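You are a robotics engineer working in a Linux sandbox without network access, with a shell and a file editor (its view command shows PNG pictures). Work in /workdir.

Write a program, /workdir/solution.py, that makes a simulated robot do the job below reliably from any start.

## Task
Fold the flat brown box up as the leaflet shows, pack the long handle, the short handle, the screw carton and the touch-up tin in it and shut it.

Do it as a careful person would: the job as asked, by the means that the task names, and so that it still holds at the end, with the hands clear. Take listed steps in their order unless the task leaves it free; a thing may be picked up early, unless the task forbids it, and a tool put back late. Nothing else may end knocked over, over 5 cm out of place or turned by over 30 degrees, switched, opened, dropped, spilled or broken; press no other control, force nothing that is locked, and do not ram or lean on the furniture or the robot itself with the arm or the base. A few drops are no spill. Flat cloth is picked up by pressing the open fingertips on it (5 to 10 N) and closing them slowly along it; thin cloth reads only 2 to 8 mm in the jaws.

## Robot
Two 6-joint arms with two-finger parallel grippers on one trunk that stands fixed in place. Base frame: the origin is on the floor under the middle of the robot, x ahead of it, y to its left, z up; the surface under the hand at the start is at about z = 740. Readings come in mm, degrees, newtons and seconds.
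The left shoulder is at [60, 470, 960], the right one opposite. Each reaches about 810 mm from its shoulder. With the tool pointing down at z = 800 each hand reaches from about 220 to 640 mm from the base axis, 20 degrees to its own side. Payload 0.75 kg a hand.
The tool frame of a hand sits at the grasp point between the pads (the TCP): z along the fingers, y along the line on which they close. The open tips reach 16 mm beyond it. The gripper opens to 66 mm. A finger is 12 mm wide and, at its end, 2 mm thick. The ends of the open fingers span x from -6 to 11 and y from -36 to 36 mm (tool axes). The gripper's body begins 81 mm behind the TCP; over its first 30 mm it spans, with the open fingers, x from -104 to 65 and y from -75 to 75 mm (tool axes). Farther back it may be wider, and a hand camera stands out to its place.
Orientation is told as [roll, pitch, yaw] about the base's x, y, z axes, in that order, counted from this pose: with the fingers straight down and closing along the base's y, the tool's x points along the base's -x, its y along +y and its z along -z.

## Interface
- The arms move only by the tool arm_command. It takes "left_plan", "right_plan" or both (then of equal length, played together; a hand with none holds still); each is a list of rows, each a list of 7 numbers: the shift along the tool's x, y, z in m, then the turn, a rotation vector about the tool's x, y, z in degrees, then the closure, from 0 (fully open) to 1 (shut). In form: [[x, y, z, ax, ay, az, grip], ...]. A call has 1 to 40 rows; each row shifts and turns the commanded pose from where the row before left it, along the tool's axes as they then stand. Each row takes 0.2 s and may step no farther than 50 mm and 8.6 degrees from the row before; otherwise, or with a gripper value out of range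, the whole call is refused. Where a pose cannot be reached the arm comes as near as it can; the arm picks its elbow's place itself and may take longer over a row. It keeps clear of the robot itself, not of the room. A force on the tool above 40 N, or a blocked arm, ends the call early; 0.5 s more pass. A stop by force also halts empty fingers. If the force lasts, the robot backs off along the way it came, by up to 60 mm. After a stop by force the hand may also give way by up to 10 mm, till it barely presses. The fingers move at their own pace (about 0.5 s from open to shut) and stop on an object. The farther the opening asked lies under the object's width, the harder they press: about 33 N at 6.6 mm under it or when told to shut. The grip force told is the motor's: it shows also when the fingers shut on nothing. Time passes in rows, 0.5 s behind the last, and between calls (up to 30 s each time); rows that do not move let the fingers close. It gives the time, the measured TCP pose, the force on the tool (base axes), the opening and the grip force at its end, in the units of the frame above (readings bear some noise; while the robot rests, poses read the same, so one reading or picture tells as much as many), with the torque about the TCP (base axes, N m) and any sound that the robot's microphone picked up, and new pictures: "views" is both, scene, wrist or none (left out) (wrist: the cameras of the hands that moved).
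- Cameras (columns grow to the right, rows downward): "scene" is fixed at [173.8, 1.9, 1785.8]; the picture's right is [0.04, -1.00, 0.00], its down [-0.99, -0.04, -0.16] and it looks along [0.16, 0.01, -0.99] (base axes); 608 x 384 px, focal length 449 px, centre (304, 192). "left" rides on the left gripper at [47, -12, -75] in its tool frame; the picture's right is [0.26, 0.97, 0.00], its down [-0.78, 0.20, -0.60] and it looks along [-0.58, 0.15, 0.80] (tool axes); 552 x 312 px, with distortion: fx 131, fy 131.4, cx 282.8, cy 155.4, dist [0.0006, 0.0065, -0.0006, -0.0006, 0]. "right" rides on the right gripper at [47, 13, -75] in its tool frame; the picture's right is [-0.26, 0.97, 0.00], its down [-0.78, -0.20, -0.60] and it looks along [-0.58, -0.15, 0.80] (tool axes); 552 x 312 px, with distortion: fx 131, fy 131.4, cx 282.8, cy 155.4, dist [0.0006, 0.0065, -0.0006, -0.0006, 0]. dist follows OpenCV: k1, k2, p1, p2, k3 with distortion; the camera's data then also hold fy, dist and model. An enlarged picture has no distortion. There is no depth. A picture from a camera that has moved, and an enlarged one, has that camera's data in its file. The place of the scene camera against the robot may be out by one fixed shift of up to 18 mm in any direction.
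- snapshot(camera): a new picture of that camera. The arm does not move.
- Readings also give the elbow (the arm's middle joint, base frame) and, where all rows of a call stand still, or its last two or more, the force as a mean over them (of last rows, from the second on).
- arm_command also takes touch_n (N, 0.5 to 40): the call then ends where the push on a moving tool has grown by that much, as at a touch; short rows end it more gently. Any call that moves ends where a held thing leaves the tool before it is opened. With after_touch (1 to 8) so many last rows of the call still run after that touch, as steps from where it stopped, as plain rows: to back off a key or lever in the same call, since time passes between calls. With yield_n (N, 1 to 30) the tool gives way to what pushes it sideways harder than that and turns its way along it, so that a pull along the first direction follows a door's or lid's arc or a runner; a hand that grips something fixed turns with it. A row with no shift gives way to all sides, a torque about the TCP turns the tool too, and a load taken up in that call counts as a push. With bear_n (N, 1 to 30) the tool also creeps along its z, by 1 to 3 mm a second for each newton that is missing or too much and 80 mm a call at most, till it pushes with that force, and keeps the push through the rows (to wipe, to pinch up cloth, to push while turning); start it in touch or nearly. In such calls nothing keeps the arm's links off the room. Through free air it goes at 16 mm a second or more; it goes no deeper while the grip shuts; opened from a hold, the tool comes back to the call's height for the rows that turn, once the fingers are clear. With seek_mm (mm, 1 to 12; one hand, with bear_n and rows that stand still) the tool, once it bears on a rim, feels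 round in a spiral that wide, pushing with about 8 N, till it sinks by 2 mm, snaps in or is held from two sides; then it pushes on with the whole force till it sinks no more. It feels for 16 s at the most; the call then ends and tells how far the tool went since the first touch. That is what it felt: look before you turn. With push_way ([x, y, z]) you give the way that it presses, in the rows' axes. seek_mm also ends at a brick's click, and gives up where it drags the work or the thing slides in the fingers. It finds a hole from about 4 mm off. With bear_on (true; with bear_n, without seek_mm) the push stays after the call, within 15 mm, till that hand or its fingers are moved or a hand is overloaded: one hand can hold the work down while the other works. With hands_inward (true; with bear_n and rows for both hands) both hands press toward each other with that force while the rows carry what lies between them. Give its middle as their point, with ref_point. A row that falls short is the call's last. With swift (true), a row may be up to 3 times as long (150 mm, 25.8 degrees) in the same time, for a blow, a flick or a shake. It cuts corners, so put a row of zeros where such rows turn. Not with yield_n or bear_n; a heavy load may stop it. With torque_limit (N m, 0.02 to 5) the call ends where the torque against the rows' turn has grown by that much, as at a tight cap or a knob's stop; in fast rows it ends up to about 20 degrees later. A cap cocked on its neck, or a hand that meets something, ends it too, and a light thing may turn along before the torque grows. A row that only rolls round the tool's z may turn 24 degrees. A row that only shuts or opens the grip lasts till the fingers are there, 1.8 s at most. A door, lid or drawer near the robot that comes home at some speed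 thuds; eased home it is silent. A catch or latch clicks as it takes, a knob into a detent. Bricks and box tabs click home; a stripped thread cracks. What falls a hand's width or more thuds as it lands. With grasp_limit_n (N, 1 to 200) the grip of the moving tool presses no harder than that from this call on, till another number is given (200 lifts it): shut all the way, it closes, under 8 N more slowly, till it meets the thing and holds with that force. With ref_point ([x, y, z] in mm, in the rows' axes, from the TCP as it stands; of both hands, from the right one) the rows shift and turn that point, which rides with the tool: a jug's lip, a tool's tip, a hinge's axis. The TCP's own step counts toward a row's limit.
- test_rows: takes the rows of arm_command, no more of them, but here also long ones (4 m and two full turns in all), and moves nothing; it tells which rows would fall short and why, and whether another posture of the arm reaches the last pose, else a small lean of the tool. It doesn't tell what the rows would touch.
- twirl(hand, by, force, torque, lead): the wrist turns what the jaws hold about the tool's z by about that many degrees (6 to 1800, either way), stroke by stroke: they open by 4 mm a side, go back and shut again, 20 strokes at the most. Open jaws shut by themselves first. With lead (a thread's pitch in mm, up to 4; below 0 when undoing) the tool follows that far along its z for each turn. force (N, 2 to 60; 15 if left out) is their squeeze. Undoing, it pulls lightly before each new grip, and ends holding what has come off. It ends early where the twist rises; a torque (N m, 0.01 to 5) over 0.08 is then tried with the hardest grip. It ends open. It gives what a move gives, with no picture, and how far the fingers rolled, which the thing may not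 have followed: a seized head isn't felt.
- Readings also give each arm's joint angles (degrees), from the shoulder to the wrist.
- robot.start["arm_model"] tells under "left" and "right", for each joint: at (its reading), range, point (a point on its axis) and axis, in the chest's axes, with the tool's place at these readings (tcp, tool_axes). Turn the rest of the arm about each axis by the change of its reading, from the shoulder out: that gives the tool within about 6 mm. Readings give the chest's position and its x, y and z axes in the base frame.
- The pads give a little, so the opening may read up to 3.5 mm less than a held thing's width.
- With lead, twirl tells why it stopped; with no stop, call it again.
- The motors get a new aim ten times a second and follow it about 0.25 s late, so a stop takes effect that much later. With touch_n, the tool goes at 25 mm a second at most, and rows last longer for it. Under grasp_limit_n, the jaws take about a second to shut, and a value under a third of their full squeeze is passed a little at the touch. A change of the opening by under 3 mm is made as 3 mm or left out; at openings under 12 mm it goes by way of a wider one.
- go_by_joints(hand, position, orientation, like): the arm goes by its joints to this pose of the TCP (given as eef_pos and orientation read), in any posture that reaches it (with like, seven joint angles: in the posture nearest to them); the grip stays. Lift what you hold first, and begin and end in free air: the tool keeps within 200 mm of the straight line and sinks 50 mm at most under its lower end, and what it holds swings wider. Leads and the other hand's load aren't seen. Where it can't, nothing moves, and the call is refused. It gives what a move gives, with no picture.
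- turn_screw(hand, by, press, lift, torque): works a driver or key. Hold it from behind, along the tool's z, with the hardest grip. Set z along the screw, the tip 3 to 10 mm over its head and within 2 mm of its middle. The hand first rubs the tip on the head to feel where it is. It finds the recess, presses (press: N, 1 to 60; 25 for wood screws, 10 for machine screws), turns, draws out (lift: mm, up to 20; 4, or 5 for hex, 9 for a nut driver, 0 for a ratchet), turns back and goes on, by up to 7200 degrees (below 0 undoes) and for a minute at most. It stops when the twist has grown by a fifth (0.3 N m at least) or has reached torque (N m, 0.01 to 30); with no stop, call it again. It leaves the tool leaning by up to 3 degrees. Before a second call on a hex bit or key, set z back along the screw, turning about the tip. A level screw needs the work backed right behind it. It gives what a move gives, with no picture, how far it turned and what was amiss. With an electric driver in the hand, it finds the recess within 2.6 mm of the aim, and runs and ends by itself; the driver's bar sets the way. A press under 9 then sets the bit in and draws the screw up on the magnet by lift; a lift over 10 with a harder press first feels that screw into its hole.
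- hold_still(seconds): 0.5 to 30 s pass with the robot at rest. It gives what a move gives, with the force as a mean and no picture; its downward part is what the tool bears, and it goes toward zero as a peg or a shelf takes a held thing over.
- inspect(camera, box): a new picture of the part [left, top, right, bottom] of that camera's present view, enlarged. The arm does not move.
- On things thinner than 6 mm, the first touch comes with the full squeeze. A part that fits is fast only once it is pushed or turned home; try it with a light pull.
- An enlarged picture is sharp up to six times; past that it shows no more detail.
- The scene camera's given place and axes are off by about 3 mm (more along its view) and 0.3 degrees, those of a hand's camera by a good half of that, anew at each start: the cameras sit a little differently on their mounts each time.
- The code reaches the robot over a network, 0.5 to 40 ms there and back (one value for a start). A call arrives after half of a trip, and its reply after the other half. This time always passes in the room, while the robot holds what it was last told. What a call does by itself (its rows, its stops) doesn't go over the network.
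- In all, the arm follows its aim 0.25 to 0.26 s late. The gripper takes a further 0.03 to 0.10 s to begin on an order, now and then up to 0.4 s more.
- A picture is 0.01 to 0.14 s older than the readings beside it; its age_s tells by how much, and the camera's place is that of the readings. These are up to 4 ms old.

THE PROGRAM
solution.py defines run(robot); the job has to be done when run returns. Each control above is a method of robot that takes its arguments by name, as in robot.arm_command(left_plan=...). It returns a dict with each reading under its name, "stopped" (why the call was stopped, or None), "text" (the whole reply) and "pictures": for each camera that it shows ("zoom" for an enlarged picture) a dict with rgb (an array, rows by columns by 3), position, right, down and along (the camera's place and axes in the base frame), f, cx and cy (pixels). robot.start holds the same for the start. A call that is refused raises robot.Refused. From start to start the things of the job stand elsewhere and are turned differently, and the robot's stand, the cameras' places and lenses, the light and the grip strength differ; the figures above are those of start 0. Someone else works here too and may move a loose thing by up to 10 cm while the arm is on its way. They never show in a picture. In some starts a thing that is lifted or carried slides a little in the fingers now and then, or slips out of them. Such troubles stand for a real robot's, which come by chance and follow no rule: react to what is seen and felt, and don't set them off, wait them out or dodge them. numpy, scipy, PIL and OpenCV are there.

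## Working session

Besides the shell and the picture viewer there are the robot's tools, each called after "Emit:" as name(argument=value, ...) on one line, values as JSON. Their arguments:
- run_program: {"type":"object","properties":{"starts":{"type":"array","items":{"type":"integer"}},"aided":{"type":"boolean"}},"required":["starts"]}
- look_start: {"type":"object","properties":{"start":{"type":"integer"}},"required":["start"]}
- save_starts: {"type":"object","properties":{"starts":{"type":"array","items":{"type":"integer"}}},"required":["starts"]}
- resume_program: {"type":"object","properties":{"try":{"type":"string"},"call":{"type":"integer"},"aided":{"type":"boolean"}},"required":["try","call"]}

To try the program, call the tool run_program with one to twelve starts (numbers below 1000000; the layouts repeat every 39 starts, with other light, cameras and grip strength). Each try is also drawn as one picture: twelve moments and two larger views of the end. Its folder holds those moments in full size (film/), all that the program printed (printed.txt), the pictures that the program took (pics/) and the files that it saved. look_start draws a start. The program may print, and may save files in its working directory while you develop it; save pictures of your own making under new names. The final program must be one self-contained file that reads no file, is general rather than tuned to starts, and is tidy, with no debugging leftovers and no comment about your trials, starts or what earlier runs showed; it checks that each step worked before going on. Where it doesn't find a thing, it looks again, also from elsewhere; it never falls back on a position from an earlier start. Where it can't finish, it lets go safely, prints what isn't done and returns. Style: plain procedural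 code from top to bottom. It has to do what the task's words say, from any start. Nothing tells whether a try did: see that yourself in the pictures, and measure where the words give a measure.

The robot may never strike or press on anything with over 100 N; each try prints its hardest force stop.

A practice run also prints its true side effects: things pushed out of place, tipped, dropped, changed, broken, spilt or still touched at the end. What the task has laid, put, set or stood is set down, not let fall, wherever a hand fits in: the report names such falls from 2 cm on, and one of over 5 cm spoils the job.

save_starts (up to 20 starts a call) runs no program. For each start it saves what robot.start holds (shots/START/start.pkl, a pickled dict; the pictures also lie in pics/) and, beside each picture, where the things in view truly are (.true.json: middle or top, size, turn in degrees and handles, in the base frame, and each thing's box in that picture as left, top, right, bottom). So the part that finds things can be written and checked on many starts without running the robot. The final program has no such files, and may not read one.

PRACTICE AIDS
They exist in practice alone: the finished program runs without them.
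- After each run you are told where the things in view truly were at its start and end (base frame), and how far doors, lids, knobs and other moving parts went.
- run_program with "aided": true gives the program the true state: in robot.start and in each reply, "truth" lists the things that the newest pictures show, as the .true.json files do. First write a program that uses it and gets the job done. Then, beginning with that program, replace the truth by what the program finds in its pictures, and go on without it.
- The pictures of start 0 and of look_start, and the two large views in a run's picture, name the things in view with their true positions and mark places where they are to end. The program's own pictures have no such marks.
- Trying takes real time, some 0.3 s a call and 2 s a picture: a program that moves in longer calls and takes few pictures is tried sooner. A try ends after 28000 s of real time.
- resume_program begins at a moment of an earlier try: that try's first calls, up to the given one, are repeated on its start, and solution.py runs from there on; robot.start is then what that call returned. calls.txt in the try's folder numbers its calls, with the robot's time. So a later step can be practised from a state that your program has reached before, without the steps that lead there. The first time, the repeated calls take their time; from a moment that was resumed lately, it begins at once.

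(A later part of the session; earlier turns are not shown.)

Emit:
run_program(starts=[40,48,53,55,60,61], aided=true)

```text
start 40: the program ran to its end; ended at 940 s after 390 calls; force stops 0; side effects: none; picture: runs/074_start40/film.png
truly, at the start (base frame, mm): flat brown box middle [360.0, 67.0, 741.0], turned 13.0 degrees; long handle middle [377.0, -172.0, 748.0], turned -3.0 degrees; flat brown box inside top [359.0, 69.0, 743.0], turned 13.0 degrees; short handle middle [263.0, -312.0, 748.0], turned -173.0 degrees; screw carton middle [566.0, -366.0, 750.0], turned 166.0 degrees; touch-up tin middle [467.0, -243.0, 751.0], turned -77.0 degrees; flat brown box front wall middle [386.0, -46.0, 741.0], turned to -0.0 degrees (shut 90.0, open 0.0); flat brown box wall top middle [393.0, -72.0, 741.0], turned to -0.0 degrees (shut 90.0, open 0.0); flat brown box left side middle [237.0, 38.0, 741.0], turned to 0.0 degrees (shut 90.0, open 0.0); flat brown box inner wall middle [399.0, -99.0, 741.0], turned to 0.0 degrees (shut 90.0, open 0.0); flat brown box left front ear middle [264.0, -76.0, 741.0], turned to -0.0 degrees (shut 90.0, open 0.0); flat brown box right side middle [482.0, 96.0, 741.0], turned to 0.0 degrees (shut 90.0, open 0.0); flat brown box back wall middle [333.0, 180.0, 741.0], turned to -0.0 degrees (shut 90.0, open 0.0); flat brown box right front ear middle [509.0, -18.0, 741.0], turned to -0.0 degrees (shut 90.0, open 0.0); flat brown box left back ear middle [211.0, 150.0, 741.0], turned to 0.0 degrees (shut 90.0, open 0.0); flat brown box right back ear middle [455.0, 208.0, 741.0], turned to 0.0 degrees (shut 90.0, open 0.0)
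truly, at the end (base frame, mm): flat brown box middle [405.0, -67.0, 741.0], turned -4.0 degrees; long handle middle [409.0, -13.0, 751.0], turned 176.0 degrees; flat brown box inside top [405.0, -66.0, 743.0], turned -4.0 degrees; touch-up tin middle [459.0, -95.0, 754.0], turned -83.0 degrees; flat brown box wall top middle [399.0, -156.0, 790.0], turned to 86.3 degrees (shut 90.0, open 0.0); flat brown box front wall middle [399.0, -159.0, 766.0], turned to 89.4 degrees (shut 90.0, open 0.0); flat brown box lid flap middle [400.0, -148.0, 770.0], turned to 87.6 degrees (shut 90.0, open 0.0); flat brown box inner wall middle [399.0, -152.0, 766.0], turned to 92.8 degrees (shut 90.0, open 0.0); flat brown box lid middle [405.0, -61.0, 789.0], turned to 92.1 degrees (shut 90.0, open 0.0); flat brown box right lid wing middle [499.0, -70.0, 771.0], turned to 98.0 degrees (shut 90.0, open 0.0); flat brown box right side middle [506.0, -74.0, 766.0], turned to 89.6 degrees (shut 90.0, open 0.0); flat brown box left lid wing middle [309.0, -57.0, 771.0], turned to 92.0 degrees (shut 90.0, open 0.0); flat brown box left side middle [304.0, -61.0, 766.0], turned to 91.6 degrees (shut 90.0, open 0.0); flat brown box back wall middle [411.0, 25.0, 766.0], turned to 88.0 degrees (shut 90.0, open 0.0); flat brown box left back ear middle [337.0, 23.0, 765.0], turned to 95.9 degrees (shut 90.0, open 0.0); flat brown box right back ear middle [485.0, 14.0, 766.0], turned to 94.3 degrees (shut 90.0, open 0.0)
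truly, parts that move: flat brown box front wall turns from 90 (shut) to 0 (open) degrees: -0 at the start, -0 to 92.9 on the way, 89.4 at the end; flat brown box wall top turns from 90 (shut) to 0 (open) degrees: -0 at the start, -0 to 97.5 on the way, 86.3 at the end; flat brown box left side turns from 90 (shut) to 0 (open) degrees: 0 at the start, 0 to 147.6 on the way, 91.6 at the end; flat brown box inner wall turns from 90 (shut) to 0 (open) degrees: 0 at the start, 0 to 102.2 on the way, 92.8 at the end; flat brown box left front ear turns from 90 (shut) to 0 (open) degrees: -0 at the start, -25.8 to 156.7 on the way, 89.6 at the end; flat brown box right side turns from 90 (shut) to 0 (open) degrees: 0 at the start, 0 to 146.3 on the way, 89.6 at the end; flat brown box back wall turns from 90 (shut) to 0 (open) degrees: -0 at the start, -1 to 90.7 on the way, 88 at the end; flat brown box right front ear turns from 90 (shut) to 0 (open) degrees: -0 at the start, -21.9 to 146.8 on the way, 89.6 at the end

start 48: the program ran to its end; ended at 433 s after 202 calls; force stops 0; side effects: none; picture: runs/074_start48/film.png
truly, at the start (base frame, mm): flat brown box middle [471.0, 275.0, 741.0], turned 35.0 degrees; long handle middle [373.0, -47.0, 748.0], turned -12.0 degrees; flat brown box inside top [470.0, 277.0, 743.0], turned 35.0 degrees; short handle middle [352.0, -220.0, 748.0], turned 117.0 degrees; screw carton middle [547.0, -28.0, 750.0], turned -130.0 degrees; touch-up tin middle [628.0, -207.0, 751.0], turned 72.0 degrees; flat brown box left side middle [369.0, 202.0, 741.0], turned to 0.0 degrees (shut 90.0, open 0.0); flat brown box left back ear middle [302.0, 296.0, 741.0], turned to 0.0 degrees (shut 90.0, open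 0.0); flat brown box left front ear middle [437.0, 107.0, 741.0], turned to -0.0 degrees (shut 90.0, open 0.0); flat brown box back wall middle [404.0, 369.0, 741.0], turned to -0.0 degrees (shut 90.0, open 0.0); flat brown box front wall middle [539.0, 181.0, 741.0], turned to -0.0 degrees (shut 90.0, open 0.0); flat brown box left lid wing middle [244.0, 395.0, 741.0], turned to 0.0 degrees (shut 90.0, open 0.0); flat brown box wall top middle [554.0, 159.0, 741.0], turned to -0.0 degrees (shut 90.0, open 0.0); flat brown box inner wall middle [570.0, 137.0, 741.0], turned to -0.0 degrees (shut 90.0, open 0.0); flat brown box lid middle [340.0, 459.0, 741.0], turned to -0.0 degrees (shut 90.0, open 0.0); flat brown box right side middle [574.0, 348.0, 741.0], turned to 0.0 degrees (shut 90.0, open 0.0)
truly, at the end (base frame, mm): flat brown box middle [380.0, 29.0, 742.0], turned 3.0 degrees; long handle middle [384.0, -366.0, 748.0], turned 0.0 degrees; flat brown box inside top [380.0, 31.0, 743.0], turned 3.0 degrees; short handle middle [361.0, -222.0, 748.0], turned -1.0 degrees; touch-up tin middle [628.0, -207.0, 751.0], turned 72.0 degrees; flat brown box lid middle [369.0, 255.0, 742.0], turned to -0.0 degrees (shut 90.0, open 0.0); flat brown box inner wall middle [389.0, -140.0, 742.0], turned to 0.0 degrees (shut 90.0, open 0.0); flat brown box wall top middle [388.0, -114.0, 742.0], turned to 0.1 degrees (shut 90.0, open 0.0); flat brown box front wall middle [386.0, -86.0, 742.0], turned to 0.0 degrees (shut 90.0, open 0.0); flat brown box lid flap middle [363.0, 361.0, 742.0], turned to 0.1 degrees (shut 90.0, open 0.0); flat brown box right lid wing middle [484.0, 265.0, 742.0], turned to 0.0 degrees (shut 90.0, open 0.0); flat brown box back wall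 middle [374.0, 145.0, 742.0], turned to 0.0 degrees (shut 90.0, open 0.0); flat brown box left lid wing middle [253.0, 253.0, 742.0], turned to 0.1 degrees (shut 90.0, open 0.0); flat brown box left front ear middle [261.0, -94.0, 742.0], turned to 0.9 degrees (shut 90.0, open 0.0); flat brown box right front ear middle [512.0, -81.0, 742.0], turned to 0.5 degrees (shut 90.0, open 0.0); flat brown box right back ear middle [500.0, 151.0, 742.0], turned to 0.4 degrees (shut 90.0, open 0.0)
truly, parts that move: flat brown box left side turns from 90 (shut) to 0 (open) degrees: 0 at the start, -12 to 0 on the way, -0.7 at the end; flat brown box left back ear turns from 90 (shut) to 0 (open) degrees: 0 at the start, 0 to 1.3 on the way, 1.1 at the end; flat brown box left front ear turns from 90 (shut) to 0 (open) degrees: -0 at the start, -0 to 1.1 on the way, 0.9 at the end; flat brown box back wall turns from 90 (shut) to 0 (open) degrees: -0 at the start, -0.2 to 0.1 on the way, 0 at the end; flat brown box front wall turns from 90 (shut) to 0 (open) degrees: -0 at the start, -0.2 to 0.1 on the way, 0 at the end; flat brown box left lid wing turns from 90 (shut) to 0 (open) degrees: 0 at the start, 0 to 0.1 on the way, 0.1 at the end; flat brown box wall top turns from 90 (shut) to 0 (open) degrees: -0 at the start, -0 to 0.1 on the way, 0.1 at the end; flat brown box inner wall turns from 90 (shut) to 0 (open) degrees: -0 at the start, -0 to -0 on the way, 0 at the end

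start 53: the program ran to its end; ended at 390 s after 185 calls; force stops 0; side effects: none; picture: runs/074_start53/film.png
truly, at the start (base frame, mm): flat brown box middle [427.0, 132.0, 741.0], turned 13.0 degrees; long handle middle [391.0, -121.0, 748.0], turned -158.0 degrees; flat brown box inside top [427.0, 134.0, 743.0], turned 13.0 degrees; short handle middle [552.0, -302.0, 748.0], turned 86.0 degrees; screw carton middle [518.0, -125.0, 750.0], turned 33.0 degrees; touch-up tin middle [609.0, -47.0, 751.0], turned -70.0 degrees; flat brown box left side middle [305.0, 103.0, 741.0], turned to 0.0 degrees (shut 90.0, open 0.0); flat brown box left front ear middle [332.0, -11.0, 741.0], turned to -0.0 degrees (shut 90.0, open 0.0); flat brown box left back ear middle [279.0, 215.0, 741.0], turned to 0.0 degrees (shut 90.0, open 0.0); flat brown box front wall middle [454.0, 20.0, 741.0], turned to -0.0 degrees (shut 90.0, open 0.0); flat brown box wall top middle [461.0, -7.0, 741.0], turned to -0.0 degrees (shut 90.0, open 0.0); flat brown box back wall middle [401.0, 245.0, 741.0], turned to -0.0 degrees (shut 90.0, open 0.0); flat brown box inner wall middle [467.0, -33.0, 741.0], turned to -0.0 degrees (shut 90.0, open 0.0); flat brown box right side middle [550.0, 161.0, 741.0], turned to 0.0 degrees (shut 90.0, open 0.0); flat brown box right front ear middle [577.0, 47.0, 741.0], turned to -0.0 degrees (shut 90.0, open 0.0); flat brown box left lid wing middle [262.0, 329.0, 741.0], turned to 0.0 degrees (shut 90.0, open 0.0)
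truly, at the end (base frame, mm): flat brown box middle [378.0, 40.0, 742.0], turned 3.0 degrees; long handle middle [431.0, -225.0, 748.0], turned 179.0 degrees; flat brown box inside top [378.0, 41.0, 743.0], turned 3.0 degrees; short handle middle [552.0, -302.0, 748.0], turned 86.0 degrees; flat brown box inner wall middle [388.0, -130.0, 742.0], turned to 0.1 degrees (shut 90.0, open 0.0); flat brown box wall top middle [386.0, -103.0, 742.0], turned to 0.1 degrees (shut 90.0, open 0.0); flat brown box lid middle [365.0, 265.0, 741.0], turned to 0.2 degrees (shut 90.0, open 0.0); flat brown box front wall middle [384.0, -76.0, 742.0], turned to 0.0 degrees (shut 90.0, open 0.0); flat brown box right lid wing middle [480.0, 275.0, 742.0], turned to 0.0 degrees (shut 90.0, open 0.0); flat brown box lid flap middle [359.0, 371.0, 742.0], turned to 0.0 degrees (shut 90.0, open 0.0); flat brown box back wall middle [371.0, 155.0, 742.0], turned to -0.3 degrees (shut 90.0, open 0.0); flat brown box left front ear middle [259.0, -85.0, 741.0], turned to 1.0 degrees (shut 90.0, open 0.0); flat brown box left lid wing middle [249.0, 262.0, 742.0], turned to 0.1 degrees (shut 90.0, open 0.0); flat brown box right front ear middle [510.0, -71.0, 745.0], turned to -0.3 degrees (shut 90.0, open 0.0); flat brown box right back ear middle [496.0, 162.0, 745.0], turned to 0.3 degrees (shut 90.0, open 0.0); flat brown box left back ear middle [246.0, 147.0, 742.0], turned to 1.3 degrees (shut 90.0, open 0.0)
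truly, parts that move: flat brown box left side turns from 90 (shut) to 0 (open) degrees: 0 at the start, -9.7 to 5.3 on the way, -1.5 at the end; flat brown box left front ear turns from 90 (shut) to 0 (open) degrees: -0 at the start, -0 to 1.3 on the way, 1 at the end; flat brown box left back ear turns from 90 (shut) to 0 (open) degrees: 0 at the start, 0 to 1.9 on the way, 1.3 at the end; flat brown box front wall turns from 90 (shut) to 0 (open) degrees: -0 at the start, -0.1 to 0.5 on the way, 0 at the end; flat brown box wall top turns from 90 (shut) to 0 (open) degrees: -0 at the start, -0 to 0.2 on the way, 0.1 at the end; flat brown box back wall turns from 90 (shut) to 0 (open) degrees: -0 at the start, -0.3 to 0.8 on the way, -0.3 at the end; flat brown box inner wall turns from 90 (shut) to 0 (open) degrees: -0 at the start, -0 to 0.1 on the way, 0.1 at the end; flat brown box right side turns from 90 (shut) to 0 (open) degrees: 0 at the start, 0 to 23.2 on the way, 8 at the end

start 55: the program ran to its end; ended at 1400 s after 645 calls; force stops 0; side effects: none; picture: runs/074_start55/film.png
truly, at the start (base frame, mm): flat brown box middle [434.0, 152.0, 741.0], turned -10.0 degrees; long handle middle [465.0, -144.0, 748.0], turned -118.0 degrees; flat brown box inside top [435.0, 154.0, 743.0], turned -10.0 degrees; short handle middle [222.0, -222.0, 748.0], turned -90.0 degrees; screw carton middle [366.0, -347.0, 750.0], turned -125.0 degrees; touch-up tin middle [563.0, -168.0, 751.0], turned 94.0 degrees; flat brown box front wall middle [414.0, 38.0, 741.0], turned to -0.0 degrees (shut 90.0, open 0.0); flat brown box wall top middle [409.0, 11.0, 741.0], turned to -0.0 degrees (shut 90.0, open 0.0); flat brown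 box inner wall middle [404.0, -15.0, 741.0], turned to 0.0 degrees (shut 90.0, open 0.0); flat brown box left front ear middle [290.0, 59.0, 741.0], turned to -0.0 degrees (shut 90.0, open 0.0); flat brown box left side middle [311.0, 175.0, 741.0], turned to 0.0 degrees (shut 90.0, open 0.0); flat brown box right front ear middle [537.0, 14.0, 741.0], turned to -0.0 degrees (shut 90.0, open 0.0); flat brown box right side middle [558.0, 130.0, 741.0], turned to 0.0 degrees (shut 90.0, open 0.0); flat brown box back wall middle [455.0, 266.0, 741.0], turned to -0.0 degrees (shut 90.0, open 0.0); flat brown box left back ear middle [331.0, 288.0, 741.0], turned to 0.0 degrees (shut 90.0, open 0.0); packed carton middle [715.0, -352.0, 890.0], turned -95.0 degrees
truly, at the end (base frame, mm): flat brown box middle [395.0, -46.0, 741.0], turned -1.0 degrees; long handle middle [393.0, 13.0, 751.0], turned 179.0 degrees; flat brown box inside top [395.0, -44.0, 743.0], turned -1.0 degrees; short handle middle [222.0, -222.0, 748.0], turned -90.0 degrees; screw carton middle [371.0, -91.0, 753.0], turned 0.0 degrees; touch-up tin middle [454.0, -66.0, 754.0], turned 85.0 degrees; flat brown box lid flap middle [401.0, 274.0, 761.0], turned to 67.6 degrees (shut 90.0, open 0.0); flat brown box left lid wing middle [304.0, 186.0, 762.0], turned to 95.4 degrees (shut 90.0, open 0.0); flat brown box wall top middle [393.0, -134.0, 790.0], turned to 88.9 degrees (shut 90.0, open 0.0); flat brown box lid middle [400.0, 181.0, 743.0], turned to -1.5 degrees (shut 90.0, open 0.0); flat brown box right lid wing middle [494.0, 182.0, 762.0], turned to 98.1 degrees (shut 90.0, open 0.0); flat brown box front wall middle [393.0, -137.0, 766.0], turned to 89.4 degrees (shut 90.0,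 open 0.0); flat brown box inner wall middle [393.0, -130.0, 766.0], turned to 90.3 degrees (shut 90.0, open 0.0); flat brown box back wall middle [397.0, 70.0, 742.0], turned to 1.6 degrees (shut 90.0, open 0.0); packed carton middle [715.0, -352.0, 890.0], turned -95.0 degrees; flat brown box left back ear middle [323.0, 41.0, 765.0], turned to 96.5 degrees (shut 90.0, open 0.0)
truly, parts that move: flat brown box front wall turns from 90 (shut) to 0 (open) degrees: -0 at the start, -0 to 91.2 on the way, 89.4 at the end; flat brown box wall top turns from 90 (shut) to 0 (open) degrees: -0 at the start, -0 to 96.8 on the way, 88.9 at the end; flat brown box inner wall turns from 90 (shut) to 0 (open) degrees: 0 at the start, 0 to 109.1 on the way, 90.3 at the end; flat brown box left front ear turns from 90 (shut) to 0 (open) degrees: -0 at the start, -32.1 to 160.2 on the way, 89.6 at the end; flat brown box left side turns from 90 (shut) to 0 (open) degrees: 0 at the start, 0 to 149.7 on the way, 91.6 at the end; flat brown box right front ear turns from 90 (shut) to 0 (open) degrees: -0 at the start, -28 to 149.5 on the way, 89.6 at the end; flat brown box right side turns from 90 (shut) to 0 (open) degrees: 0 at the start, 0 to 147 on the way, 89.2 at the end; flat brown box back wall turns from 90 (shut) to 0 (open) degrees: -0 at the start, -1.4 to 20.6 on the way, 1.6 at the end

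start 60: the program ran to its end; ended at 806 s after 325 calls; force stops 0; side effects: none; picture: runs/074_start60/film.png
truly, at the start (base frame, mm): flat brown box middle [433.0, 96.0, 741.0], turned -2.0 degrees; long handle middle [468.0, -127.0, 748.0], turned 0.0 degrees; flat brown box inside top [433.0, 98.0, 743.0], turned -2.0 degrees; short handle middle [387.0, -237.0, 748.0], turned 69.0 degrees; screw carton middle [608.0, -85.0, 750.0], turned -164.0 degrees; touch-up tin middle [466.0, -256.0, 751.0], turned -13.0 degrees; flat brown box left side middle [308.0, 101.0, 741.0], turned to 0.0 degrees (shut 90.0, open 0.0); flat brown box left front ear middle [303.0, -17.0, 741.0], turned to -0.0 degrees (shut 90.0, open 0.0); flat brown box front wall middle [429.0, -20.0, 741.0], turned to -0.0 degrees (shut 90.0, open 0.0); flat brown box wall top middle [428.0, -47.0, 741.0], turned to -0.0 degrees (shut 90.0, open 0.0); flat brown box inner wall middle [427.0, -74.0, 741.0], turned to 0.0 degrees (shut 90.0, open 0.0); flat brown box left back ear middle [312.0, 216.0, 741.0], turned to 0.0 degrees (shut 90.0, open 0.0); flat brown box back wall middle [438.0, 211.0, 741.0], turned to -0.0 degrees (shut 90.0, open 0.0); flat brown box right side middle [559.0, 91.0, 741.0], turned to 0.0 degrees (shut 90.0, open 0.0); flat brown box right front ear middle [554.0, -26.0, 741.0], turned to -0.0 degrees (shut 90.0, open 0.0); flat brown box right back ear middle [563.0, 206.0, 741.0], turned to 0.0 degrees (shut 90.0, open 0.0)
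truly, at the end (base frame, mm): flat brown box middle [398.0, -63.0, 741.0], turned 0.0 degrees; long handle middle [337.0, -331.0, 748.0], turned -180.0 degrees; flat brown box inside top [398.0, -61.0, 743.0], turned 0.0 degrees; short handle middle [380.0, -223.0, 748.0], turned 0.0 degrees; screw carton middle [459.0, -334.0, 750.0], turned -91.0 degrees; touch-up tin middle [465.0, -256.0, 751.0], turned -13.0 degrees; flat brown box wall top middle [398.0, -151.0, 790.0], turned to 88.9 degrees (shut 90.0, open 0.0); flat brown box front wall middle [398.0, -155.0, 766.0], turned to 89.4 degrees (shut 90.0, open 0.0); flat brown box inner wall middle [398.0, -147.0, 766.0], turned to 90.3 degrees (shut 90.0, open 0.0); flat brown box lid flap middle [399.0, 270.0, 742.0], turned to 0.4 degrees (shut 90.0, open 0.0); flat brown box lid middle [398.0, 164.0, 742.0], turned to -0.0 degrees (shut 90.0, open 0.0); flat brown box left lid wing middle [289.0, 167.0, 756.0], turned to 49.5 degrees (shut 90.0, open 0.0); flat brown box right lid wing middle [514.0, 167.0, 742.0], turned to -0.0 degrees (shut 90.0, open 0.0); flat brown box left side middle [296.0, -62.0, 766.0], turned to 89.2 degrees (shut 90.0, open 0.0); flat brown box right side middle [500.0, -63.0, 766.0], turned to 89.1 degrees (shut 90.0, open 0.0); flat brown box back wall middle [398.0, 53.0, 742.0], turned to 0.0 degrees (shut 90.0, open 0.0)
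truly, parts that move: flat brown box left side turns from 90 (shut) to 0 (open) degrees: 0 at the start, -0.1 to 147.6 on the way, 89.2 at the end; flat brown box left front ear turns from 90 (shut) to 0 (open) degrees: -0 at the start, -25.6 to 156.8 on the way, 89.6 at the end; flat brown box front wall turns from 90 (shut) to 0 (open) degrees: -0 at the start, -0 to 92.6 on the way, 89.4 at the end; flat brown box wall top turns from 90 (shut) to 0 (open) degrees: -0 at the start, -0 to 97.2 on the way, 88.9 at the end; flat brown box inner wall turns from 90 (shut) to 0 (open) degrees: 0 at the start, 0 to 109.4 on the way, 90.3 at the end; flat brown box left back ear turns from 90 (shut) to 0 (open) degrees: 0 at the start, -25.9 to 172 on the way, 95.5 at the end; flat brown box back wall turns from 90 (shut) to 0 (open) degrees: -0 at the start, -4.9 to 20.6 on the way, 0 at the end; flat brown box right side turns from 90 (shut) to 0 (open) degrees: 0 at the start, 0 to 145.1 on the way, 89.1 at the end

start 61: the program ran to its end; ended at 995 s after 426 calls; force stops 0; side effects: none; picture: runs/074_start61/film.png
truly, at the start (base frame, mm): flat brown box middle [398.0, 112.0, 741.0], turned -11.0 degrees; long handle middle [334.0, -201.0, 748.0], turned 12.0 degrees; flat brown box inside top [399.0, 114.0, 743.0], turned -11.0 degrees; short handle middle [373.0, -352.0, 748.0], turned 112.0 degrees; screw carton middle [521.0, -135.0, 750.0], turned 172.0 degrees; touch-up tin middle [475.0, -231.0, 751.0], turned 43.0 degrees; flat brown box front wall middle [377.0, -1.0, 741.0], turned to -0.0 degrees (shut 90.0, open 0.0); flat brown box wall top middle [372.0, -28.0, 741.0], turned to -0.0 degrees (shut 90.0, open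 0.0); flat brown box left front ear middle [253.0, 20.0, 741.0], turned to -0.0 degrees (shut 90.0, open 0.0); flat brown box left side middle [275.0, 136.0, 741.0], turned to 0.0 degrees (shut 90.0, open 0.0); flat brown box inner wall middle [367.0, -55.0, 741.0], turned to 0.0 degrees (shut 90.0, open 0.0); flat brown box right front ear middle [500.0, -26.0, 741.0], turned to -0.0 degrees (shut 90.0, open 0.0); flat brown box right side middle [522.0, 89.0, 741.0], turned to 0.0 degrees (shut 90.0, open 0.0); flat brown box back wall middle [420.0, 226.0, 741.0], turned to -0.0 degrees (shut 90.0, open 0.0); flat brown box left back ear middle [296.0, 249.0, 741.0], turned to 0.0 degrees (shut 90.0, open 0.0); flat brown box right back ear middle [543.0, 203.0, 741.0], turned to 0.0 degrees (shut 90.0, open 0.0)
truly, at the end (base frame, mm): flat brown box middle [397.0, -62.0, 741.0], turned -3.0 degrees; flat brown box inside top [398.0, -60.0, 743.0], turned -3.0 degrees; flat brown box wall top middle [393.0, -151.0, 790.0], turned to 86.5 degrees (shut 90.0, open 0.0); flat brown box front wall middle [393.0, -154.0, 766.0], turned to 89.4 degrees (shut 90.0, open 0.0); flat brown box inner wall middle [394.0, -147.0, 766.0], turned to 92.7 degrees (shut 90.0, open 0.0); flat brown box lid flap middle [394.0, -143.0, 764.0], turned to 87.1 degrees (shut 90.0, open 0.0); flat brown box lid middle [398.0, -56.0, 786.0], turned to 92.9 degrees (shut 90.0, open 0.0); flat brown box right lid wing middle [492.0, -63.0, 768.0], turned to 97.9 degrees (shut 90.0, open 0.0); flat brown box right side middle [499.0, -67.0, 766.0], turned to 89.6 degrees (shut 90.0, open 0.0); flat brown box left lid wing middle [302.0, -54.0, 768.0], turned to 93.2 degrees (shut 90.0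, open 0.0); flat brown box left side middle [297.0, -57.0, 766.0], turned to 91.6 degrees (shut 90.0, open 0.0); flat brown box back wall middle [402.0, 30.0, 766.0], turned to 89.1 degrees (shut 90.0, open 0.0); flat brown box left back ear middle [327.0, 26.0, 765.0], turned to 96.9 degrees (shut 90.0, open 0.0); flat brown box right back ear middle [476.0, 21.0, 766.0], turned to 93.6 degrees (shut 90.0, open 0.0); leaflet middle [695.0, 66.0, 873.0], turned -82.0 degrees; packed carton middle [765.0, -352.0, 890.0], turned -95.0 degrees
truly, parts that move: flat brown box front wall turns from 90 (shut) to 0 (open) degrees: -0 at the start, -0 to 92.4 on the way, 89.4 at the end; flat brown box wall top turns from 90 (shut) to 0 (open) degrees: -0 at the start, -0 to 97.7 on the way, 86.5 at the end; flat brown box left front ear turns from 90 (shut) to 0 (open) degrees: -0 at the start, -25.2 to 157.8 on the way, 89.6 at the end; flat brown box left side turns from 90 (shut) to 0 (open) degrees: 0 at the start, 0 to 147.4 on the way, 91.6 at the end; flat brown box inner wall turns from 90 (shut) to 0 (open) degrees: 0 at the start, 0 to 109.1 on the way, 92.7 at the end; flat brown box right front ear turns from 90 (shut) to 0 (open) degrees: -0 at the start, -44.9 to 153.4 on the way, 89.6 at the end; flat brown box right side turns from 90 (shut) to 0 (open) degrees: 0 at the start, 0 to 151.4 on the way, 89.6 at the end; flat brown box back wall turns from 90 (shut) to 0 (open) degrees: -0 at the start, -0.1 to 90.8 on the way, 89.1 at the end
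```

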